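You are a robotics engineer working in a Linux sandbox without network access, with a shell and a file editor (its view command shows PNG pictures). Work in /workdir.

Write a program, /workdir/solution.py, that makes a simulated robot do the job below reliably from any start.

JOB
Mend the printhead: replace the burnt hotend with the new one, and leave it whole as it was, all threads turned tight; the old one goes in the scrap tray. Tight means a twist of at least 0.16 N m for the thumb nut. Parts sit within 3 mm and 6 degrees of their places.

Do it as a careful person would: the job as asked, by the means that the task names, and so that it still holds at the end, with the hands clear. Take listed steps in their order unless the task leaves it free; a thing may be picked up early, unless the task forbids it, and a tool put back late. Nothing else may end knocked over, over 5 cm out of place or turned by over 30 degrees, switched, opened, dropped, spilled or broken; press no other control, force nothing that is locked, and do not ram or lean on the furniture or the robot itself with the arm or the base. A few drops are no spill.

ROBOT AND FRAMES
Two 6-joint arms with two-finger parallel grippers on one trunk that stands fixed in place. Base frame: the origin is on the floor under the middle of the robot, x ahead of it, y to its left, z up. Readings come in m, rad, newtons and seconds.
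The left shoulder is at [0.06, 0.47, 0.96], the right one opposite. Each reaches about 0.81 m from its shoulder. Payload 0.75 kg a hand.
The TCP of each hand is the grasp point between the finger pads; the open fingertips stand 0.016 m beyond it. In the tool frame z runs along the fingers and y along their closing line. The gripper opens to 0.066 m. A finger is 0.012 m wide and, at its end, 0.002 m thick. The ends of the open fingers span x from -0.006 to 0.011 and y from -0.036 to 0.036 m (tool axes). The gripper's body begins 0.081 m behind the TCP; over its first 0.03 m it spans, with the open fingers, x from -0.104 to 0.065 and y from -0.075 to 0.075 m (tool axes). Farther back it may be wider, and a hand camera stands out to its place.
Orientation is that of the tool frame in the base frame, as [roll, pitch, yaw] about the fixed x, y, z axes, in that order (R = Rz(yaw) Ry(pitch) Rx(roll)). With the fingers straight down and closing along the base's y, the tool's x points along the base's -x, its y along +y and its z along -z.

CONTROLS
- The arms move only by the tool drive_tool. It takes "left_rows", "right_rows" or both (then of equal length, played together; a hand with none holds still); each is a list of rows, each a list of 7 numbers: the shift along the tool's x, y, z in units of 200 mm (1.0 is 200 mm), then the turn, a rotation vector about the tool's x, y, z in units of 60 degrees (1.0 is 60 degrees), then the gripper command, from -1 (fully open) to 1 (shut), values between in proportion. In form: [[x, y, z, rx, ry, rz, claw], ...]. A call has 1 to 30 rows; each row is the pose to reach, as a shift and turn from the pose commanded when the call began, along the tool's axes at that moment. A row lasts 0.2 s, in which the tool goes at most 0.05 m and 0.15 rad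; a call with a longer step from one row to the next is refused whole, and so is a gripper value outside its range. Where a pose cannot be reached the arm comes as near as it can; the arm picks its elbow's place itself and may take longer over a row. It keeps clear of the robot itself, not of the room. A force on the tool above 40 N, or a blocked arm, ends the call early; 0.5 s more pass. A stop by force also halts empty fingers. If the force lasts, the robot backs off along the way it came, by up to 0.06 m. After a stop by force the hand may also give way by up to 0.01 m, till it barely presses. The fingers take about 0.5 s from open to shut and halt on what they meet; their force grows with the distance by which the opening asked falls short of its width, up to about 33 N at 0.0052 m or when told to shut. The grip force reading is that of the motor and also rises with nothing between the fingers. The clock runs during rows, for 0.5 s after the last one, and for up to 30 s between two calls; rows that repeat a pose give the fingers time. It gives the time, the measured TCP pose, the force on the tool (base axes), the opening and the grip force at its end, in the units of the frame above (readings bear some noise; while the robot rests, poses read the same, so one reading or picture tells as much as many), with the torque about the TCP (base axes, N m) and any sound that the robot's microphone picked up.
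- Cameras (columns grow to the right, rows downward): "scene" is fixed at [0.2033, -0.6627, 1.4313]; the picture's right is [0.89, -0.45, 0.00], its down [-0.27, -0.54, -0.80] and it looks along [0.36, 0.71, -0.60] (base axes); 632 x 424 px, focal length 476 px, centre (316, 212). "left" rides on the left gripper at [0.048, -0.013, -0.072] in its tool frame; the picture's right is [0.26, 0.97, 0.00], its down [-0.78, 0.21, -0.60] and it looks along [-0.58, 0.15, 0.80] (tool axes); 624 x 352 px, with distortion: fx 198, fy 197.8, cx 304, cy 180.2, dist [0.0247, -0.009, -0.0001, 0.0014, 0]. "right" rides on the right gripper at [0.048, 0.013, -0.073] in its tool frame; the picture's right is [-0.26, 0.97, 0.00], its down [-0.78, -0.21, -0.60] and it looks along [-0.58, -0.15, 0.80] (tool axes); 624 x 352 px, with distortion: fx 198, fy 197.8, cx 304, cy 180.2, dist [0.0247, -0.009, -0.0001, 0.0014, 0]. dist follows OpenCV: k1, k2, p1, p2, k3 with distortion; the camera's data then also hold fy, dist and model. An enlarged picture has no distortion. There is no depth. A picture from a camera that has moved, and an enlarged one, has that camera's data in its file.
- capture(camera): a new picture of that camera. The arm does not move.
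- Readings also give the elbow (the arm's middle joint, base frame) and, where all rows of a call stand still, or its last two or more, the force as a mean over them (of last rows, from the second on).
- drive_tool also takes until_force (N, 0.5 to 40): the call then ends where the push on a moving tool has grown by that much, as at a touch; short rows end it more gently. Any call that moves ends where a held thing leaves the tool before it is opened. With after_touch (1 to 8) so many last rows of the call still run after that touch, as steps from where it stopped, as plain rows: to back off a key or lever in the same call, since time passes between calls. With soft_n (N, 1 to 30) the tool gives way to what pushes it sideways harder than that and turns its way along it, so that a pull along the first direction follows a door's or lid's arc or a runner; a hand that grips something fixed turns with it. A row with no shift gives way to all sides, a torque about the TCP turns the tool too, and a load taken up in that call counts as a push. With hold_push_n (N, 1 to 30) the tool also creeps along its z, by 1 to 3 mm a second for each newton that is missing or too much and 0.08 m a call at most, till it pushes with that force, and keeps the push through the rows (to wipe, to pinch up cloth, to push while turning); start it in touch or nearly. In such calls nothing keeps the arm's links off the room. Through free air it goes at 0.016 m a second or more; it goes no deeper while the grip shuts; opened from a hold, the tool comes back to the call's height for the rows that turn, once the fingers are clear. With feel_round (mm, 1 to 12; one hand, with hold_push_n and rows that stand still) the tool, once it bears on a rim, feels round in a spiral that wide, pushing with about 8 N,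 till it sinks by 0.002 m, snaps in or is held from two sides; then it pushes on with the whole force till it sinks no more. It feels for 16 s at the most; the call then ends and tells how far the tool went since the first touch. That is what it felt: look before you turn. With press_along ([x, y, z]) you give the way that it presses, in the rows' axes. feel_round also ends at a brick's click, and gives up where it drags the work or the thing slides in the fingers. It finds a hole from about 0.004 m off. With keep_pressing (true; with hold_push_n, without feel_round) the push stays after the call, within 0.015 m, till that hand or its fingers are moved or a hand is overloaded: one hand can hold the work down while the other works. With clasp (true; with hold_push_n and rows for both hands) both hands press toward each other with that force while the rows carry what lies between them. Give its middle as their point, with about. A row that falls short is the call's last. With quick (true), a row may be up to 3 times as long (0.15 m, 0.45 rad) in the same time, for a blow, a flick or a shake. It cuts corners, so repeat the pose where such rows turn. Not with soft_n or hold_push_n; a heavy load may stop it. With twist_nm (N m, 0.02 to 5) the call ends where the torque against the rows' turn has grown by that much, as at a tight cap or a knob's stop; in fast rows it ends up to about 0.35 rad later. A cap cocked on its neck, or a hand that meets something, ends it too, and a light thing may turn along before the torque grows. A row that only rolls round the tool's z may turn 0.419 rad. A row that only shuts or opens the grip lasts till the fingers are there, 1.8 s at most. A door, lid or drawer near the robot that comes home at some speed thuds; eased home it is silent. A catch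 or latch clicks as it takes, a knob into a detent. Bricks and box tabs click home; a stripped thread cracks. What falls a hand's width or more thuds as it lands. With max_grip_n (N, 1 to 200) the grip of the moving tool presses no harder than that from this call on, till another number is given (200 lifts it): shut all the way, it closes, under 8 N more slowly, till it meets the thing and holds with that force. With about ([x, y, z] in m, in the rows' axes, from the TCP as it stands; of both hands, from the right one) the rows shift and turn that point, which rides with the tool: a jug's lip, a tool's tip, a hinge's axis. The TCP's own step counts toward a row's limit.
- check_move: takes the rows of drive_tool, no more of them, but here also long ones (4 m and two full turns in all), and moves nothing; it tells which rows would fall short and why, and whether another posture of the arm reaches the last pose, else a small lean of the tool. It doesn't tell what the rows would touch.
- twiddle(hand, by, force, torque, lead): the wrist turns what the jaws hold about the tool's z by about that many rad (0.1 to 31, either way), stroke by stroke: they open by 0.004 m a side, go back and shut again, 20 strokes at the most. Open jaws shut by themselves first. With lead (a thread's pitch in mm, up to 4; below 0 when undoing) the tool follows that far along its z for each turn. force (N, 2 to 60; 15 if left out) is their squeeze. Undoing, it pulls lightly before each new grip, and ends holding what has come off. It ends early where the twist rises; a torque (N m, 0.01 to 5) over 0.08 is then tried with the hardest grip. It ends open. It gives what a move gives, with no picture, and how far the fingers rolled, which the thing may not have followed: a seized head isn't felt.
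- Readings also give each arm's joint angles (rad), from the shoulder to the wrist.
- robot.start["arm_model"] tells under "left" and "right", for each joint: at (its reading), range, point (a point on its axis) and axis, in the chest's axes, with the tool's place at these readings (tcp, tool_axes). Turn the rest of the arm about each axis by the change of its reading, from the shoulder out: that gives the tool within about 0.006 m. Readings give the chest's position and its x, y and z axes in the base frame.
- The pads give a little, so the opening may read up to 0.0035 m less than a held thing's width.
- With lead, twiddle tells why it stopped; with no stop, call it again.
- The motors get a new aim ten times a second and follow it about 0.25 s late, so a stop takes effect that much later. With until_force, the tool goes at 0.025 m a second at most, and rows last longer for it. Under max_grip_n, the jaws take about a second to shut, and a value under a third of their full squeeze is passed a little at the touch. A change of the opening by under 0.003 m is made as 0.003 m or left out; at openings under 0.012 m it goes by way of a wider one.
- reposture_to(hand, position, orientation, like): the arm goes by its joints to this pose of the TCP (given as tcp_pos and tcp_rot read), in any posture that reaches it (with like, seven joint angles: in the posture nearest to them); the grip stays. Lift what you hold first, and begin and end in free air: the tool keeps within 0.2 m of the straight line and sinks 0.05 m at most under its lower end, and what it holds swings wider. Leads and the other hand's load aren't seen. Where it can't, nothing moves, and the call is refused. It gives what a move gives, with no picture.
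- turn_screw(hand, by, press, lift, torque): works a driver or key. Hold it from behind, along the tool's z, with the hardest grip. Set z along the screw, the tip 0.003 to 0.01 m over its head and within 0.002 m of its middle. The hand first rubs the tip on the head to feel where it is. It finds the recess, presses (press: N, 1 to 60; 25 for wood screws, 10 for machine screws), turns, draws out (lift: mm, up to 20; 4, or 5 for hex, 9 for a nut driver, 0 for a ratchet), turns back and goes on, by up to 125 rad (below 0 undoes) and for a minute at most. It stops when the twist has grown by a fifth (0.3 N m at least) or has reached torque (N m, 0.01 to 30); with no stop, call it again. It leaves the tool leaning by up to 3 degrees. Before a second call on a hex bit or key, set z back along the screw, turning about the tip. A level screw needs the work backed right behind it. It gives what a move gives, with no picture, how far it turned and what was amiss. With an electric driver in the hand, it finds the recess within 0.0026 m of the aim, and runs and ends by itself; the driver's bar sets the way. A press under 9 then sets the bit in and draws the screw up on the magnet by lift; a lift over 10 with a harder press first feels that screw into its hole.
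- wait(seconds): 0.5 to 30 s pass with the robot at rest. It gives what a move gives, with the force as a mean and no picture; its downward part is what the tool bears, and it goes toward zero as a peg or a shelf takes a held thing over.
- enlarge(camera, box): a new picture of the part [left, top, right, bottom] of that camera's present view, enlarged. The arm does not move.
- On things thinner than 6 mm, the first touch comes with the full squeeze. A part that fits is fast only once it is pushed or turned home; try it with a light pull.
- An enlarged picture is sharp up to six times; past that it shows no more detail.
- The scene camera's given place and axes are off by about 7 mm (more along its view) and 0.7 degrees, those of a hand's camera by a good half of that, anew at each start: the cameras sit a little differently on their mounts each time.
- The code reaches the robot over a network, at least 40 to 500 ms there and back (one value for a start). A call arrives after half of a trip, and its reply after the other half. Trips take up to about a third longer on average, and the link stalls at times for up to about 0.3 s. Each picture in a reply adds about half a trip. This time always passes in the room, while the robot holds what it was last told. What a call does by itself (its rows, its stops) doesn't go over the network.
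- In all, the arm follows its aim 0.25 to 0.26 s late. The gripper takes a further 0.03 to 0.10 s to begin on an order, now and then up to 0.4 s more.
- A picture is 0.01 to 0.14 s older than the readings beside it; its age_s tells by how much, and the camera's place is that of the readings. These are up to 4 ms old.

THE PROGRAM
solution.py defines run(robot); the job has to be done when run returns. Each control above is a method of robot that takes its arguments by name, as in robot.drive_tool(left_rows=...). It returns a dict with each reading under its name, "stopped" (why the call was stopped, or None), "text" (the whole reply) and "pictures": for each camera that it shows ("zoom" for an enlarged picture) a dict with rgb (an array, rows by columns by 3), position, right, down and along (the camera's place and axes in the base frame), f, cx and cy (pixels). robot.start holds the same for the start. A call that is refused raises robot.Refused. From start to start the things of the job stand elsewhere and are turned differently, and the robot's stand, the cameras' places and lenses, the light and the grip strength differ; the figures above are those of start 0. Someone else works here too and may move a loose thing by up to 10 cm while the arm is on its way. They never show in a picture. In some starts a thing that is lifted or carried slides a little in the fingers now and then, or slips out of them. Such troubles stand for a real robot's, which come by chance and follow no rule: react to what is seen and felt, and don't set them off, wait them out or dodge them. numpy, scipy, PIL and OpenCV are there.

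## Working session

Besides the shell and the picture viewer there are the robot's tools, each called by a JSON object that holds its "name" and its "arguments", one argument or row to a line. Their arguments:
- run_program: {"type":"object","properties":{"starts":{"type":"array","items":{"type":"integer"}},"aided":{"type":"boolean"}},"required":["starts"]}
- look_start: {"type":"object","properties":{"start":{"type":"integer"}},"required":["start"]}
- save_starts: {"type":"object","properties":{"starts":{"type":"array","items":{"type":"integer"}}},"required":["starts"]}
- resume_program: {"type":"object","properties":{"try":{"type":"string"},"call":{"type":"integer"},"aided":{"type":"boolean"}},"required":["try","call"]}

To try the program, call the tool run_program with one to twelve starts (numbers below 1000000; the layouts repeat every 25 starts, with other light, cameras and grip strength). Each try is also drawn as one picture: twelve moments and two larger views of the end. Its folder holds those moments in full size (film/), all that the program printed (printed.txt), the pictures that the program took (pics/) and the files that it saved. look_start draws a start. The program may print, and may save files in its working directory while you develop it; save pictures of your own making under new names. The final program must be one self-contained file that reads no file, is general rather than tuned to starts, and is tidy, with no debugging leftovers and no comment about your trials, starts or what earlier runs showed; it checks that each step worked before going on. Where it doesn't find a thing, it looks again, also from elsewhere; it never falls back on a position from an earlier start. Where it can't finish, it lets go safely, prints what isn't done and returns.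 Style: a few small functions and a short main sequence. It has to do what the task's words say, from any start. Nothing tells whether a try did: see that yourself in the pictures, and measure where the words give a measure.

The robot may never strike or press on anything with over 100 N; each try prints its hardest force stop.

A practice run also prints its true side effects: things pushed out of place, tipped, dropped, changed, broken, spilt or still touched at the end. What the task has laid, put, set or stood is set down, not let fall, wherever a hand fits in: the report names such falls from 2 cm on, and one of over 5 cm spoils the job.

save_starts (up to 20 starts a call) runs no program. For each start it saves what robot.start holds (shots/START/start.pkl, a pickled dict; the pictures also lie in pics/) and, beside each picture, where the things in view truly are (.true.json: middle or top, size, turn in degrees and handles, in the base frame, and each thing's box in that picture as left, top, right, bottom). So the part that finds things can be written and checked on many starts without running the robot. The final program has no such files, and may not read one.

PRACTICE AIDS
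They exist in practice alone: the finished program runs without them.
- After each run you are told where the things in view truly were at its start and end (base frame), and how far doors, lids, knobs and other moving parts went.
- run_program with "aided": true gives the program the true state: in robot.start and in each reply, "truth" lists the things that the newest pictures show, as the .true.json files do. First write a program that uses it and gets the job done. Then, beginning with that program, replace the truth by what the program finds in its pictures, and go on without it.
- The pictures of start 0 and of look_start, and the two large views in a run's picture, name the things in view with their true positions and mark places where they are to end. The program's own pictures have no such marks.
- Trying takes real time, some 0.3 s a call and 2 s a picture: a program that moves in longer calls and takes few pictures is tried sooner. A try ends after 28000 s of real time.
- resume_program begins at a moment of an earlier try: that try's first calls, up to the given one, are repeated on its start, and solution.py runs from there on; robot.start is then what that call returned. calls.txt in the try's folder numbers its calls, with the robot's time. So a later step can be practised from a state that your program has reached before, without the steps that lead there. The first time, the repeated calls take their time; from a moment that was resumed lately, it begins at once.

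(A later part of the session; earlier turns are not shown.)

```bash
cd /workdir && cat src/bench.py src/parts.py
```

```text
# ---------------------------------------------------------------- what stands on the bench

class Mat:
    """The outline of the blue mat, as far as pictures have shown it."""

    def __init__(self):
        self.rim = np.zeros((0, 2), np.float32)

    def add(self, hand, picture, others):
        blue = max(picture.patches(COLOURS['blue'], others), key=len, default=[])
        if len(blue) > 1500:
            points = hand.on_plane(picture, blue, MAT_TOP)[:, :2]
            points = points[norm(points - hand.camera[:2, 3]) < 0.3] / MM
            if len(points) > 1500:
                self.rim = cv2.convexHull(np.vstack([self.rim, points]).astype(np.float32))[:, 0]

    def depth(self, p):
        """How far inside the mat a place is; below 0 if outside."""
        return cv2.pointPolygonTest(self.rim, (p[0] / MM, p[1] / MM), True) * MM if len(self.rim) else -1

    def level(self, p):
        return MAT_TOP if self.depth(p) > 0 else BENCH


class Bench:
    """The things of the job, and how the hands' cameras find and follow them."""

    LIMITS = np.array([(0.39, -0.55), (0.76, 0.62)])
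    LOOKOUTS = {'left': [(0.53, 0.36), (0.44, 0.4), (0.5, 0.55), (0.55, 0.08), (0.44, 0.1)],
                'right': [(0.6, -0.3), (0.5, -0.02), (0.44, -0.25)]}
    GOOD = 0.75                                         # share of a thing's edges that a picture has to show

    def __init__(self, robot):
        self.belief, self.mat = Belief(), Mat()
        self.left, self.right = Hand(robot, 'left', self.belief), Hand(robot, 'right', self.belief)
        self.stand = Thing('stand', STAND, 'red', (53, 0, 56))
        self.tray = Thing('scrap tray', TRAY, 'red', (0, 0, 18), 2)
        self.nuts = [Thing('thumb nut', NUT, 'warm', (0, 0, 9), 0, (*at, 75), 24, (0, 0, 4), 85, 180) for at in STUDS]
        self.guard = Thing('fan guard', GUARD, 'warm', (0, 0, 7), 4, (0, 0, 67), 54, (0, 0, 2), 85, 100)
        self.fan = Thing('fan', FAN, 'dull', (0, 0, 10), 4, (0, 0, 52), 50, (0, 0, 5), 85, 100)
        self.clamp = Thing('clamp plate', CLAMP, 'warm', (0, 0, 7), 4, (0, 0, 44), 54, (0, 0, 2), 85, 100)
        self.duct = Thing('air duct', DUCT, 'teal', (0, 0, 22), 2, (-39, 0, 20), 52, (0, 0, 20), 27, 180)
        self.old, self.new = (Thing(name, HOTEND, 'dull', (-6, 0, 16), 1, (0, 0, 20), 24, (3.5, 0, 18), 32, 45)
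                              for name in ('burnt hotend', 'new hotend'))
        self.covers = [*self.nuts, self.guard, self.fan, self.clamp, self.duct]
        for part in [*self.covers, self.old]:
            part.on_stand = part.home
        self.things = [self.stand, self.tray, *self.covers, self.old, self.new]

    def carrier(self, thing):
        return thing if thing.on_stand is None else self.stand

    def where(self, thing):
        return self.belief[thing] if thing.on_stand is None else self.belief[self.stand] @ thing.on_stand

    def group(self, thing):
        riders = [t for t in self.things if thing is self.stand and t.on_stand is not None]
        return [(thing.model, pose())] + [(t.model, t.on_stand) for t in riders]

    def standing(self, *but):
        """Models and poses of what is known to stand on the bench."""
        return [(t.model, self.where(t)) for t in self.things
                if self.carrier(t).known and t not in but and self.carrier(t) not in but]

    def hiding(self, hand, *but):
        """What may hide a thing from this hand's camera."""
        others = self.standing(*but)
        if self.stand in but and any(self.astray(t) for t in self.things):
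            others.append((HEAP, self.belief[self.stand]))
        return hand.in_front() + [(model, inv(hand.camera) @ T, 0.8 * MM) for model, T in others]

    def astray(self, part):
        """Whether a part was lost sight of over the stand."""
        lost = part.seat and not part.known and part.on_stand is None and part not in (self.left.held, self.right.held)
        return lost and part in self.belief.value and norm((self.belief[part] - self.belief[self.stand])[:2, 3]) < 0.08

    def note(self, thing, T, shift, turn, level=True):
        """Enter a thing as lying at about this pose; if it lies level, its height and tilt are sure."""
        sure = np.array([shift, shift, 0.15]), np.array([0.05, 0.05, turn])
        self.belief.set(thing, T, spread(*sure) if level else spread(shift, turn))
        thing.known, thing.on_stand = True, None

    def lose(self, thing, T):
        """Enter a thing as no longer known; it was last at about T."""
        self.note(thing, T, 30, 10)
        thing.known = False

    def nudged(self, thing, shift=0.7, turn=0.5):
        self.belief.loosen(self.carrier(thing), spread(np.array([shift, shift, 0]), np.array([0, 0, turn])))

    # ------------------------------------------------------------ looking

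    def match(self, hand, picture, thing, start=None):
        """Fit the thing to the picture and, if it fits, learn from that."""
        T = self.belief[thing]
        effects, prior = hand.effects(T, thing), inv(hand.camera) @ T
        view = self.group(thing), prior, self.belief.link(effects)[1], self.hiding(hand, thing)
        T, cov, match = picture.locate(*view, start=start)
        if match > self.GOOD:
            self.belief.learn(effects, gap(prior, T), cov)
        return match > self.GOOD

    def look(self, hand, thing):
        """Refine a thing's pose from a close picture, and give that. If the thing is not there, it is lost."""
        thing = self.carrier(thing)
        picture = hand.photo(np.vstack([apply(self.belief[thing] @ A, m.corners) for m, A in self.group(thing)]))
        for shift in (3, 8, 0):
            if self.match(hand, picture, thing):
                return picture
            self.nudged(thing, shift, shift)
        thing.known = False
        raise Trouble(f'the {thing.name} is not where it was')

    def inspect(self, hand, picture, part, near, cov):
        """A part's pose on the stand, sought about the given one; None if it is not there."""
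        stand = inv(hand.camera) @ self.belief[self.stand]
        R = both(stand[:3, :3])
        T, _, match = picture.locate([(part.model, pose())], stand @ near, R @ cov @ R.T, self.hiding(hand, part))
        return inv(stand) @ T if match > self.GOOD else None

    def best_of(self, hand, picture, thing, guesses, cov):
        """The best match to the picture, and its pose, from rough guesses of a thing's pose in the room."""
        to_camera, group, others = inv(hand.camera), self.group(thing), self.hiding(hand, thing)
        R = both(to_camera[:3, :3])
        cov = R @ cov @ R.T
        hits = [(*hit, to_camera @ T) for T in guesses for hit in picture.search(group, to_camera @ T, cov, others, 2400, 2)]
        best = 0, None
        for _, hit, guess in sorted(hits, key=lambda h: -h[0])[:8]:
            T, _, match = picture.fit(group, hit, guess, cov, others)
            whole = np.all(np.abs(picture.project(apply(T, thing.model.corners)) / picture.size - 0.5) < 0.52)
            if whole and match > best[0] and len(picture.showing(group, T, others)[0]) > len(picture.showing(group, T, ())[0]) / 2:
                best = match, hand.camera @ T
        return best

    def tumbles(self, hand, picture, thing, spot):
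        """Poses, tilted any way, in which the thing would look like the patch of its colour at this spot."""
        seen = apply(inv(hand.camera), spot)
        patches = [px for px in picture.patches(COLOURS[thing.colour], self.hiding(hand, thing)) if len(px) > 300]
        if not patches:
            return []
        px = min(patches, key=lambda px: norm(px.mean(0) - picture.project(seen)))
        spin = 180 / thing.turns if thing.turns else 0
        angles = np.random.default_rng(0).uniform((-180, 0, -spin), (180, thing.tumble, spin), (3000, 3))
        turns = Rotation.from_euler('ZYZ', angles, degrees=True)
        places, misfit = picture.likenesses(thing.model, px, hand.camera[:3, :3].T @ turns.as_matrix(), seen[2])
        places = apply(hand.camera, places)
        foot = places[:, 2] + (turns.as_matrix()[:, 2] @ thing.model.corners.T).min(1) - self.mat.level(spot)
        picks = []
        for k in np.argsort(misfit + np.maximum(np.abs(foot - 5 * MM) - 15 * MM, 0))[:600]:
            if len(picks) < 16 and all((turns[k] * turns[j].inv()).magnitude() > 20 * DEG for j in picks):
                picks.append(k)
        return [pose(places[k], turns[k].as_matrix()) for k in picks]

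    def recognise(self, hand, thing, spot):
        """Try whether the patch of colour at this spot belongs to the thing, standing or tumbled."""
        reach = 1.2 * thing.radius + norm(thing.patch[:2]) * MM
        picture = hand.photo(spot + reach * np.vstack([np.eye(3), -np.eye(3)]) * (1, 1, 0.5))
        last = self.belief.value.get(thing, pose())
        half = 180 / thing.turns if thing.turns else 1
        guesses = [planar(*spot, yaw_of(last) + a) @ pose(-np.array(thing.patch) * MM) for a in np.arange(-half, half, 15) * DEG]
        cov = spread(np.array([5, 5, 6]), np.array([2.5, 2.5, 8 if thing.turns else 0.1]))
        match, T = self.best_of(hand, picture, thing, guesses, cov)
        if thing.tumble and thing in self.belief.value and match < 0.95:
            tumbled = self.best_of(hand, picture, thing, self.tumbles(hand, picture, thing, spot), spread(np.array([3, 3, 6]), 6))
            if tumbled[0] > match + 0.03:
                match, T = tumbled[0], thing.alike(tumbled[1], last)
        if match < 0.8:
            return False
        level = not thing.tumble or T[2, 2] > np.cos(5 * DEG) and T[2, 3] < MAT_TOP + 12 * MM
        self.note(thing, planar(*T[:2, 3], self.mat.level(T[:2, 3]), yaw_of(T)) if level else T, 30, 10, level)
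        thing.known = self.match(hand, picture, thing, inv(hand.camera) @ T)
        return thing.known

    def survey(self, hand, thing):
        """Spots on the bench that have the thing's colour and could be it."""
        picture, others, spots = hand.photo(), self.hiding(hand, thing), []
        self.mat.add(hand, picture, others)
        for px in picture.patches(COLOURS[thing.colour], others):
            spot = hand.on_plane(picture, px.mean(0), BENCH + thing.patch[2] * MM)
            spot = hand.on_plane(picture, px.mean(0), self.mat.level(spot) + thing.patch[2] * MM)
            size = np.sqrt(len(px)) * apply(inv(hand.camera), spot)[2] / picture.f[0]
            inside = np.all((spot[:2] > self.LIMITS[0] - 0.02) & (spot[:2] < self.LIMITS[1]))
            if inside and 0.01 < size < 3 * thing.radius:
                spots.append(spot)
        return spots

    def find(self, hand, thing, first=0):
        """Search for a thing, first where it was last, then all over this hand's part of the bench."""
        places = [self.belief[thing][:2, 3]] if thing in self.belief.value else []
        places += self.LOOKOUTS[hand.side][first:] + self.LOOKOUTS[hand.side][:first]
        for turn in (0, 0.8, -0.8):
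            for place in places:
                T = hand.vantage(np.r_[place, BENCH], 0.32, turn)
                if T is not None:
                    self.travel(hand, T)
                    for spot in sorted(self.survey(hand, thing), key=lambda p: norm(p[:2] - places[0]))[:4]:
                        if self.recognise(hand, thing, spot):
                            return
        raise Trouble(f'the {thing.name} is nowhere to be seen')

    # ------------------------------------------------------------ free ways and places

    def travel(self, hand, T):
        """Go to T, or to a safe height over it, clear of what stands in the way. A load is lifted first."""
        things = np.vstack([np.zeros((1, 3))] + [apply(A, model.points[::5]) for model, A in self.standing()])
        solids = hand.shape(pose()) + ([(hand.held.model, hand.grip)] if hand.held else [])
        own = np.vstack([apply(A, model.points[::8]) for model, A in solids])

        def dodge(A):
            X = apply(A, own)
            tops = things[:, 2] - 2 * np.maximum(0, cdist(X[:, :2], things[:, :2]) - 0.015)
            return raised(A, max(0, (np.maximum(tops.max(1), MAT_TOP) + 10 * MM - X[:, 2]).max()))

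        start = hand.tool
        way = [moved(start, gap(start, T) * t) for t in np.linspace(0, 1, 9 if hand.held else 1)]
        up = raised(start, max(dodge(A)[2, 3] for A in way) - start[2, 3])
        lift = up[2, 3] > start[2, 3] + 2 * MM and hand.joints_for(up) is not None
        hand.move(*[up][:int(lift)], dodge(T), pace=0.02 if hand.held else 0.035, dodge=dodge)

    def fits(self, hand, tool, thing, margin, *but):
        """Whether the hand, opened for the thing, can stand at this pose."""
        shape = hand.shape(tool, span(thing))
        palm, *tips = (apply(T, model.corners)[:, 2].min() for model, T in shape)
        return (palm > MAT_TOP + 6 * MM and min(tips) > self.mat.level(tool[:2, 3]) - 2.5 * MM
                and hand.reaches(tool) and hand.reaches(raised(tool, 0.04))
                and not touching(shape, self.standing(self.carrier(thing), *but), margin))

    def free_places(self, thing, near, attitudes):
        """Level, free places for the thing near the left arm, the nearest first."""
        low, high = self.LIMITS + np.array([[1], [-1]]) * (thing.radius + 0.03)
        grid = np.mgrid[low[0]:high[0]:0.01, low[1]:high[1]:0.01].reshape(2, -1).T
        for p in grid[np.argsort(norm(grid - near))]:
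            if norm(p - self.left.chain.point[0][:2]) < 0.61 and abs(self.mat.depth(p)) > thing.radius + 0.012:
                for R in attitudes:
                    T = pose((*p, self.mat.level(p) - (thing.model.corners @ R[2]).min()), R)
                    if not touching([(thing.model, T)], self.standing(thing), 22 * MM):
                        yield T


# ---------------------------------------------------------------- the things of the job

BENCH = 0.74                                    # height of the bench top
MAT_TOP = BENCH + 8 * MM
STUDS = [(20, 20), (-20, -20)]                  # on the stand, mm; x runs from the duct to the extruder
STUD_TOP = 85 * MM
HOLES = STUDS + [(20, -20), (-20, 20)]
TIP = 16 * MM                                   # the fingertips stand this far beyond the TCP
PAD = 3 * MM                                    # and their middle this far along the tool's x
PITCH, THREAD = 0.8 * MM, 4.8 * MM              # of the studs; a nut is free this far over its seat
SWING = 2.8                                     # on a nut, the wrist rolls from this angle to its opposite
TWIST = 0.27                                    # N m read at the wrist, friction included, for a tight nut
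HANDOVER = np.array([0.46, 0.06])               # both hands reach the bench about here
ANY_WAY = rot(np.outer(np.arange(0, 360, 20) * DEG, (0, 0, 1)))


def finger(side):
    blade = [(x, side * y, z) for z, xs, ys in [(16, (-1.85, 8.1), (0, 1.65)), (-39, (-21.55, 18.9), (5.4, 26.15))]
             for x in xs for y in ys]
    model = Model([np.array(blade)], shades=[slab(56, 26, 1, -66, -33, (0, side * 18), n=2)])
    model.crease[:] = False
    model.length *= model.points[:, 2] > -0.024
    return model


def plate(width, height, *loops):
    holes = [circle(2.75, height, at, 12) for at in HOLES]
    return Model([slab(width, width, 5.1, 0, height)], holes + [circle(r, z, n=40) for r, z in loops])


def bracket(u, v):
    """The two walls, each with a lead-in, of one corner of the hotend's cradle."""
    section = [(0, 20), (3.1, 20), (0, 30), (1.1, 32), (3.1, 32)]
    return [np.array([(u * a, v * (12.4 + d), z) for a in (9, 17.5) for d, z in section]),
            np.array([(u * (14.4 + d), v * b, z) for b in (8.5, 12.4) for d, z in section])]


def lying(solid):
    """Lays a solid of the hotend along its axis."""
    return solid[:, [2, 0, 1]] + (0, 0, 12)


FINGERS = {side: finger(side) for side in (1, -1)}
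STAND = Model(
    [slab(159.8, 99.9, 8.1, 4.5, 18, (10, 0), top=4), slab(135.5, 67.3, 4.7, 18, 20, (12, 0)),
     slab(42, 42, 5.2, 20, 46.2, (53, 0), n=2)]
    + [slab(41.7, 12.6, 3.5, 46.2, 56.2, (53, v), top=2, n=3) for v in (14.5, -14.5)]
    + [rod(r, z0, z1, at, 12) for at in STUDS for r, z0, z1 in [(4.8, 20, 44), (2.5, 44, 84)]]
    + [rod(3, 20, 26.8, (-39, v), 12) for v in (19.75, -19.75)]
    + [wall for u in (1, -1) for v in (1, -1) for wall in bracket(u, v)],
    [circle(3.2, 56.2, (53 + u, v), 10) for u in (16.1, -16.1) for v in (16.1, -16.1)])
NUT = Model([rod(12, 3, 13), rod(6, 0, 3, n=16)], [circle(2.75, 13, n=12)], pitch=1.0, rough=0.45)
GUARD = plate(54, 8, (21.9, 8))
FAN = plate(49.9, 15, (8.9, 14.2))
CLAMP = plate(53.9, 8, (10.45, 8))
DUCT = Model([slab(17.7, 51.9, 2.6, 24.1, 31, top=2.1, n=3)]
             + [slab(18, 12.5, 0.05, 0, 23.5, (0, v), n=2) for v in (19.65, -19.65)])
HOTEND = Model(
    [lying(slab(23.4, 23.4, 0.05, u - 0.95, u + 0.95, n=2)) for u in np.arange(-3, 4) * 4.33]
    + [lying(rod(r, u0, u1, n=16)) for r, u0, u1 in [(7, 14, 17), (5, 17, 22), (7, 22, 26), (2.6, -20, -14)]]
    + [lying(slab(19.8, 20, 1.1, -30.9, -20, n=2))], shades=[lying(rod(4, -40, 14, n=8))])
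TRAY = Model([slab(106, 96, 9.6, 3, 30)], [outline(100, 90, 6.6, 30)], hollow=True,
             shades=[slab(*size, 1, 0, 30, side * np.array(at), n=2)
                     for side in (1, -1) for size, at in [((3, 96), (51.5, 0)), ((106, 3), (0, 46.5))]])
HEAP = Model([slab(80, 60, 1, 20, 88, (-10, 0), n=2)])          # where the parts lie on the stand
PALM = Model([slab(170, 150, 20, -130, -81, (-20, 0), n=3), slab(34, 60, 5, -100, -60, (48, 0), n=2)], pitch=2.5)

COLOURS = {                                     # from a pixel's share of white, and whether it stands out
    'red': lambda r, g, b, odd: (r > 2.8 * g) & (r > 2.4 * b) & (r > 0.15),
    'warm': lambda r, g, b, odd: (r > 1.8 * b) & (g > 1.2 * b) & (r > 0.25),
    'teal': lambda r, g, b, odd: (g > 1.9 * r) & (g > 0.87 * b) & (g > 0.15),
    'blue': lambda r, g, b, odd: (b > 1.45 * r) & (b > 1.15 * g) & (b > 0.2),
    'dull': lambda r, g, b, odd: odd & (b < 1.45 * r) & (r < 1.8 * b) & (r < 0.6),
}


@dataclass(eq=False)
class Thing:
    name: str
    model: Model
    colour: str                 # of the patch by which it is spotted
    patch: tuple                # middle of that patch, mm
    turns: int = 1              # how many times it looks the same in a full turn; 0 if round
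    seat: tuple = None          # its place on the stand, mm
    width: float = 0            # between the fingers, mm
    hold: tuple = None          # where the fingertips go, mm
    rise: float = 0             # height over the bench, mm, at which its foot is free of the stand's guides
    tumble: float = 0           # up to this tilt, in degrees, it can be told how it lies
    on_stand: np.ndarray = None     # its pose on the stand while it is there
    known: bool = False         # whether its pose on the bench is known

    @property
    def home(self):
        return pose(np.array(self.seat) * MM)

    @property
    def height(self):
        return self.model.corners[:, 2].max()

    @property
    def radius(self):
        return norm(self.model.corners[:, :2]).max()

    def alike(self, T, last):
        """Of the poses that look like T, the nearest to the last one; if round, the one with x uppermost."""
        count = self.turns or 72
        poses = [T @ planar(0, 0, 0, 2 * np.pi * k / count) for k in range(count)]
        return max(poses, key=lambda A: np.sum(A[:3, :3] * last[:3, :3]) if self.turns else A[2, 0])
```

```bash
cd /workdir && cat src/vis.py src/est.py
```

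```text
import contextlib
import functools
import itertools
from dataclasses import dataclass

import cv2
import numpy as np
from scipy.spatial import ConvexHull
from scipy.spatial.distance import cdist
from scipy.spatial.transform import Rotation

MM = 0.001
DEG = np.pi / 180


# ---------------------------------------------------------------- geometry

def pose(p=(0, 0, 0), R=None):
    T = np.eye(4)
    T[:3, 3] = p
    if R is not None:
        T[:3, :3] = R
    return T


def rot(v):
    return Rotation.from_rotvec(v).as_matrix()


def rotvec(R):
    return Rotation.from_matrix(R).as_rotvec()


def planar(x, y, z, yaw):
    return pose((x, y, z), rot((0, 0, yaw)))


def yaw_of(T):
    return np.arctan2(T[1, 0], T[0, 0])


def inv(T):
    return pose(-T[:3, :3].T @ T[:3, 3], T[:3, :3].T)


def apply(T, X):
    return np.asarray(X) @ T[:3, :3].T + T[:3, 3]


def gap(A, B):
    """Shift and turn, in the outer frame's axes, that take pose A to pose B."""
    return np.r_[B[:3, 3] - A[:3, 3], rotvec(B[:3, :3] @ A[:3, :3].T)]


def moved(T, d):
    return pose(T[:3, 3] + d[:3], rot(d[3:]) @ T[:3, :3])


def raised(T, dz):
    return pose(T[:3, 3] + (0, 0, dz), T[:3, :3])


def norm(v):
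    return np.linalg.norm(v, axis=-1)


# ---------------------------------------------------------------- shapes (sizes in mm)

def outline(lx, ly, r, z, at=(0, 0), n=5):
    """Rectangle at height z whose corners are cut by arcs of n points."""
    pts = []
    for k, (sx, sy) in enumerate([(1, 1), (-1, 1), (-1, -1), (1, -1)]):
        for a in (k + np.linspace(0, 1, n)) * np.pi / 2:
            pts.append((at[0] + sx * (lx / 2 - r) + r * np.cos(a), at[1] + sy * (ly / 2 - r) + r * np.sin(a), z))
    return np.array(pts)


def circle(r, z, at=(0, 0), n=24):
    a = np.arange(n) * 2 * np.pi / n
    return np.c_[at[0] + r * np.cos(a), at[1] + r * np.sin(a), np.full(n, z)]


def slab(lx, ly, r, z0, z1, at=(0, 0), top=0.0, foot=0.0, n=5):
    """Corner points of a rounded block with chamfers at its top and foot."""
    levels = [(z0, foot), (z1, top)] + [(z, 0) for z, c in [(z0 + foot, foot), (z1 - top, top)] if c]
    return np.vstack([outline(lx - 2 * c, ly - 2 * c, max(r - c, 0.05), z, at, n) for z, c in levels])


def rod(r, z0, z1, at=(0, 0), n=24):
    return np.vstack([circle(r, z0, at, n), circle(r, z1, at, n)])


class Model:
    """Convex solids, and loops drawn on upward faces, as points along their edges, which may be rough.

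    Shades only hide and touch other things; of a hollow model, nothing else does."""

    def __init__(self, solids, loops=(), shades=(), pitch=1.5, rough=0.0, hollow=False):
        up = np.array([0, 0, 1.0])
        self.rough = rough * MM
        self.solids = [pts * MM for pts in [*solids, *shades]]
        self.planes, edges, base = [], [], 0
        for k, pts in enumerate([*solids, *shades]):
            hull = ConvexHull(pts)
            self.planes.append(np.unique(hull.equations.round(5), axis=0) * [1, 1, 1, MM])
            normal = hull.equations[:, :3]
            for f, others in enumerate(hull.neighbors if k < len(solids) else ()):
                for j, g in enumerate(others):
                    if g > f and normal[f] @ normal[g] < 0.999:
                        edges.append((*(base + np.delete(hull.simplices[f], j)), normal[f], normal[g], k))
            base += len(pts) * (k < len(solids))
        if hollow:
            del self.solids[:len(solids)], self.planes[:len(solids)]
        for pts in loops:
            edges += [(base + i, base + (i + 1) % len(pts), up, up, -1) for i in range(len(pts))]
            base += len(pts)
        self.corners = np.vstack([*solids, *loops]) * MM
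        a, b, n1, n2, owner = map(np.array, zip(*edges))
        span = self.corners[b] - self.corners[a]
        count = np.maximum(1, np.round(norm(span) / (pitch * MM))).astype(int)
        e = np.repeat(np.arange(len(a)), count)
        self.ends = a[e], b[e], np.concatenate([(np.arange(c) + 0.5) / c for c in count])[:, None]
        self.points = self.corners[a[e]] + span[e] * self.ends[2]
        self.size = norm(np.vstack(self.solids)).max()
        self.tangent = (span / norm(span)[:, None])[e]
        self.length = (norm(span) / count)[e] / (pitch * MM)
        self.n1, self.n2, self.owner = n1[e], n2[e], owner[e]
        self.crease = (np.sum(self.n1 * self.n2, 1) < 0.5) | (self.owner < 0)

    def facing(self, eye):
        """Which edge points make an outline or a sharp crease as seen from eye, and which an outline."""
        ray = eye - self.points
        f1, f2 = np.sum(ray * self.n1, 1) > 0, np.sum(ray * self.n2, 1) > 0
        return (f1 != f2) | (f1 & f2 & self.crease), f1 != f2

    def hides(self, eye, X, grow=-0.1 * MM):
        """Which of the points X lie behind this model as seen from eye."""
        hidden = np.zeros(len(X), bool)
        for planes in self.planes:
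            d0 = X @ planes[:, :3].T + planes[:, 3] - grow
            d1 = eye @ planes[:, :3].T + planes[:, 3] - grow
            t = d0 / (d0 - d1 + 1e-12)
            enter = np.where(d0 > 0, np.where(d1 > 0, 9, t), 0).max(1)
            leave = np.where((d1 > 0) & (d0 <= 0), t, 1).min(1)
            hidden |= enter < leave
        return hidden

    def holds(self, X, grow):
        """Whether any of the points X lies within grow of this model."""
        return any(np.any((X @ planes[:, :3].T + planes[:, 3]).max(1) < grow) for planes in self.planes)


def touching(these, those, margin):
    """Whether two lists of posed models come within margin of each other."""
    for a, A in these:
        for b, B in those:
            T = inv(B) @ A
            if norm(T[:3, 3]) < a.size + b.size + margin and (
                    b.holds(apply(T, a.points[::4]), margin) or a.holds(apply(inv(T), b.points[::4]), margin)):
                return True
    return False


# ---------------------------------------------------------------- pictures

class Picture:
    """An enlarged (distortion-free) picture; poses are given in its camera's frame."""

    def __init__(self, data):
        self.rgb = data['rgb']
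        self.f = np.array([data['f'], data.get('fy', data['f'])])
        self.c = np.array([data['cx'], data['cy']]) - 0.5
        self.size = np.array(self.rgb.shape[1::-1])
        self.given = pose(data['position'], Rotation.from_matrix(
            np.c_[data['right'], data['down'], data['along']]).as_matrix())
        self.tone = cv2.GaussianBlur(self.rgb.astype(np.float32), (0, 0), 0.7)

    def project(self, X):
        return X[..., :2] / np.maximum(X[..., 2:], 1e-3) * self.f + self.c

    def ray(self, px):
        px = np.asarray(px, float)
        return np.concatenate([(px - self.c) / self.f, np.ones(px.shape[:-1] + (1,))], -1)

    def sample(self, image, px):
        px = px.astype(np.float32)
        return cv2.remap(image, px[..., 0], px[..., 1], cv2.INTER_LINEAR, borderMode=cv2.BORDER_REPLICATE)

    def patches(self, colour, others, grow=5):
        """The pixels of each of the patches of a colour that the other things do not cover."""
        light = self.tone.sum(2)
        white = np.median(self.tone[light >= np.percentile(light, 90)], 0)
        ground = cv2.medianBlur(self.rgb, 61).astype(np.float32)
        odd = norm(self.tone - ground) > 0.2 * (norm(ground) + 20)
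        mask = colour(*(self.tone / white).transpose(2, 0, 1), odd).astype(np.uint8)
        for model, T, _ in others:
            for solid in model.solids:
                px = np.clip(self.project(apply(T, solid)), -9999, 9999).astype(np.int32)
                cv2.fillConvexPoly(mask, cv2.convexHull(px), 0)
                cv2.polylines(mask, [cv2.convexHull(px)], True, 0, grow)
        mask = cv2.morphologyEx(mask, cv2.MORPH_OPEN, np.ones((2, 2)))
        count, label = cv2.connectedComponents(cv2.dilate(mask, np.ones((grow, grow))))
        return [np.argwhere((label == k) & (mask > 0))[:, ::-1] for k in range(1, count)]

    def visible(self, model, T, others=()):
        """Indices of the model's edge points that show, and their weights."""
        shown, rim = model.facing(inv(T)[:3, 3])
        i = np.flatnonzero(shown)
        X = apply(T, model.points[i])
        px = self.project(X)
        i = i[(X[:, 2] > 0.02) & np.all((px > 4) & (px < self.size - 5), 1)]
        i = i[(model.owner[i] < 0) | ~model.hides(inv(T)[:3, 3], model.points[i])]
        for other, To, grow in others:
            i = i[~other.hides(inv(To)[:3, 3], apply(inv(To) @ T, model.points[i]), grow)]
        return i, model.length[i] * np.where(rim[i] | (model.owner[i] < 0), 1.0, 0.5)

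    def normals(self, X, tangent):
        px = self.project(X)
        t = self.project(X + 1e-4 * tangent) - px
        t /= norm(t)[..., None] + 1e-9
        return px, t[..., ::-1] * [1, -1]

    def edges(self, px, n, reach, grain=1.0):
        """Offsets and strengths of colour edges along the normals n through the pixels px."""
        s = np.arange(-reach - 2, reach + 3)
        line = px[:, None] + s[None, :, None] * n[:, None]
        t = (n[:, ::-1] * [1, -1])[:, None]
        profile = sum(self.sample(self.tone, line + k * grain * t) for k in (-1.5, 0, 1.5)) / 3
        g = norm(profile[:, 2:] - profile[:, :-2])
        left, mid, right = g[:, :-2], g[:, 1:-1], g[:, 2:]
        contrast = mid / (profile[:, 2:-2].mean(2) + 30)
        peak = (mid > left) & (mid >= right) & (contrast > 0.05)
        offset = s[2:-2] + 0.5 * (left - right) / np.minimum(left - 2 * mid + right, -1e-6)
        return np.where(peak, offset, 1e3), np.where(peak, contrast / (contrast + 0.25), 0)

    def showing(self, group, T, others):
        """Visible edge points, their tangents and weights, of models posed within a group."""
        out = []
        for k, (model, A) in enumerate(group):
            mates = [(m, T @ B, -0.1 * MM) for j, (m, B) in enumerate(group) if j != k]
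            i, w = self.visible(model, T @ A, mates + list(others))
            out.append((apply(A, model.points[i]), model.tangent[i] @ A[:3, :3].T, w))
        return [np.concatenate(x) for x in zip(*out)]

    def fit(self, group, T, prior, cov, others, blur=4.0):
        """Draw a group's edges onto the picture's, from pose T. Gives pose, covariance and matched share."""
        pull = np.linalg.inv(cov)
        grain = max(1, group[0][0].rough * self.f[0] / T[2, 3])
        for k, width in enumerate(np.maximum(grain, np.r_[np.geomspace(blur, 1, 7), 1, 1])):
            if k % 3 == 0:
                P, tangent, w = self.showing(group, T, others)
            if w.sum() < 15:
                return T, cov, 0.0
            X = apply(T, P)
            px, n = self.normals(X, tangent @ T[:3, :3].T)
            offsets, strength = self.edges(px, n, int(2.5 * width) + 1, grain)
            score = strength * np.exp(-0.5 * (offsets / width) ** 2)
            best = np.arange(len(X)), score.argmax(1)
            g = np.c_[n * self.f, -np.sum(n * (px - self.c), 1)] / X[:, 2:]
            J = np.c_[g, np.cross(X - T[:3, 3], g)]
            W = w * score[best] / (2 * width) ** 2
            info = J.T @ (J * W[:, None]) + pull
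            T = moved(T, np.linalg.solve(info, J.T @ (W * offsets[best]) + pull @ gap(T, prior)))
        return T, np.linalg.inv(info), float(w @ (score[best] > 0.1) / w.sum())

    def edge_maps(self):
        """Nearness to an edge, for each of eight directions."""
        gx, gy = (cv2.Sobel(self.tone, -1, *d) / 4 for d in [(1, 0), (0, 1)])
        level = self.tone.mean(2) + 30
        maps = []
        for a in np.arange(8) * np.pi / 8:
            along = norm(gx * np.cos(a) + gy * np.sin(a)) - norm(gy * np.cos(a) - gx * np.sin(a))
            c = np.maximum(along / level - 0.03, 0).astype(np.float32)
            maps.append(cv2.GaussianBlur(cv2.dilate(c / (c + 0.15), np.ones((3, 3))), (0, 0), 1.5))
        return np.array(maps)

    def search(self, group, prior, cov, others, tries=6000, keep=4):
        """The likeliest poses among many drawn about the prior, with their scores."""
        P, tangent, w = self.showing(group, prior, others)
        if w.sum() < 15:
            return []
        rng = np.random.default_rng(0)
        i = rng.choice(len(P), 160, p=w / w.sum())
        root = np.linalg.cholesky(cov)
        z = rng.normal(size=(tries, 6))
        for spread in (0.3, 0.12, 0):
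            d = z @ root.T
            R = (rot(d[:, 3:]) @ prior[:3, :3]).transpose(0, 2, 1)
            px, n = self.normals(P[i] @ R + (prior[:3, 3] + d[:, :3])[:, None], tangent[i] @ R)
            u, v = np.clip(np.round(px), 0, self.size - 1).astype(int).transpose(2, 0, 1)
            way = np.round(np.arctan2(n[..., 1], n[..., 0]) * 8 / np.pi).astype(int) % 8
            score = self.edge_maps[way, v, u].mean(1)
            top = np.argsort(-score)[:40]
            if spread:
                z = np.repeat(z[top], tries // 120, 0)
                z += spread * rng.normal(size=z.shape)
        picks = []
        for k in np.argsort(-score)[:300]:
            if len(picks) < keep and all(norm(z[k] - z[j]) > 0.6 for j in picks):
                picks.append(k)
        return [(score[k], moved(prior, d[k])) for k in picks]

    def likenesses(self, model, px, turns, depth):
        """For each of the turns, the place at which the model best covers these pixels, and the misfit."""
        ways, rays = circle(1, 0, n=16)[:, :2], self.ray(px)
        hull = model.corners[ConvexHull(model.corners).vertices]
        X = (hull - hull.mean(0)) @ turns.transpose(0, 2, 1) + rays.mean(0) * depth
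        own = ((X[..., :2] / X[..., 2:] - rays.mean(0)[:2]) @ ways.T).max(1)
        seen = (rays[:, :2] @ ways.T).max(0)
        a, b = (extent - extent @ ways @ ways.T / 8 for extent in (own, seen))
        scale = (a @ b / norm(a) ** 2)[:, None]
        middles = np.c_[(seen - scale * own) @ ways / 8, np.ones(len(turns))] * depth / scale
        return middles - turns @ hull.mean(0), norm(a * scale - b) / norm(b)

    def locate(self, group, prior, cov, others=(), sure=0.88, start=None):
        """Fit a group near its prior pose, searching wider if that does not match well."""
        best = self.fit(group, prior if start is None else start, prior, cov, others)
        if best[2] < sure:
            for _, T in self.search(group, prior, cov, others):
                best = max(best, self.fit(group, T, prior, cov, others, 3.0), key=lambda f: f[2])
        return best


# ---------------------------------------------------------------- where things are

def spread(shift, turn):
    """Covariance of a pose from standard deviations in mm and degrees, one value or three of each."""
    return np.diag(np.r_[np.ones(3) * shift * MM, np.ones(3) * turn * DEG] ** 2)


def both(R):
    return np.kron(np.eye(2), R)


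def lever(r):
    """Carries a small shift and turn over to a point r away."""
    L = np.eye(6)
    L[:3, 3:] = np.cross(r, np.eye(3))
    return L


class Belief:
    """One Kalman filter over the arms' joint errors, the camera mounts and the poses of things."""

    def __init__(self):
        self.value, self.slot, self.cov = {}, {}, np.zeros((0, 0))

    def __getitem__(self, key):
        return self.value[key]

    def set(self, key, value, cov):
        if key not in self.slot:
            self.slot[key] = slice(len(self.cov), len(self.cov) + 6)
            self.cov = np.pad(self.cov, (0, 6))
        self.value[key] = value
        self.fade(key, np.zeros(6), cov)

    def fade(self, key, keep, cov):
        s = self.slot[key]
        self.cov[s] *= keep[:, None]
        self.cov[:, s] *= keep
        self.cov[s, s] += cov

    def loosen(self, key, cov):
        self.fade(key, np.ones(6), cov)

    def link(self, effects):
        """Sensitivity matrix and covariance of a pose that depends on the given entries."""
        A = np.zeros((6, len(self.cov)))
        for key, effect in effects.items():
            A[:, self.slot[key]] = effect
        return A, A @ self.cov @ A.T + spread(0.02, 0.01)

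    def learn(self, effects, change, after):
        A, before = self.link(effects)
        K = self.cov @ A.T @ np.linalg.inv(before)
        self.cov -= K @ (before - after) @ K.T
        self.cov = (self.cov + self.cov.T) / 2
        for key, s in self.slot.items():
            v, d = self.value[key], K[s] @ change
            self.value[key] = moved(v, d) if v.ndim == 2 else v + d


class Chain:
    """Kinematics of one arm."""

    def __init__(self, model, chest):
        i = [k for k, (low, high) in enumerate(model['range']) if high > low]
        self.index = i
        self.q0, self.limits = np.array(model['at'])[i], np.array(model['range'])[i]
        self.point = np.array(model['point'])[i] + chest
        self.axis = np.array(model['axis'])[i] / norm(np.array(model['axis'])[i])[:, None]
        self.tool = pose(np.add(model['tcp'], chest), Rotation.from_matrix(np.transpose(model['tool_axes'])).as_matrix())

    def forward(self, q):
        """Tool pose and Jacobian."""
        M, points, axes = np.eye(4), [], []
        for p, a, R in zip(self.point, self.axis, rot(self.axis * (q - self.q0)[:, None])):
            points.append(apply(M, p))
            axes.append(M[:3, :3] @ a)
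            M = M @ pose(p - R @ p, R)
        T = M @ self.tool
        return T, np.c_[np.cross(axes, T[:3, 3] - points), axes].T

    def inverse(self, T, q):
        """Joints near q that give pose T, or None."""
        for _ in range(40):
            F, J = self.forward(q)
            e = gap(F, T)
            if norm(e) < 1e-6:
                return q
            step = np.linalg.solve(J.T @ J + 1e-6 * np.eye(6), J.T @ e)
            q = q + step * min(1, 0.4 / np.abs(step).max())
        return None
```

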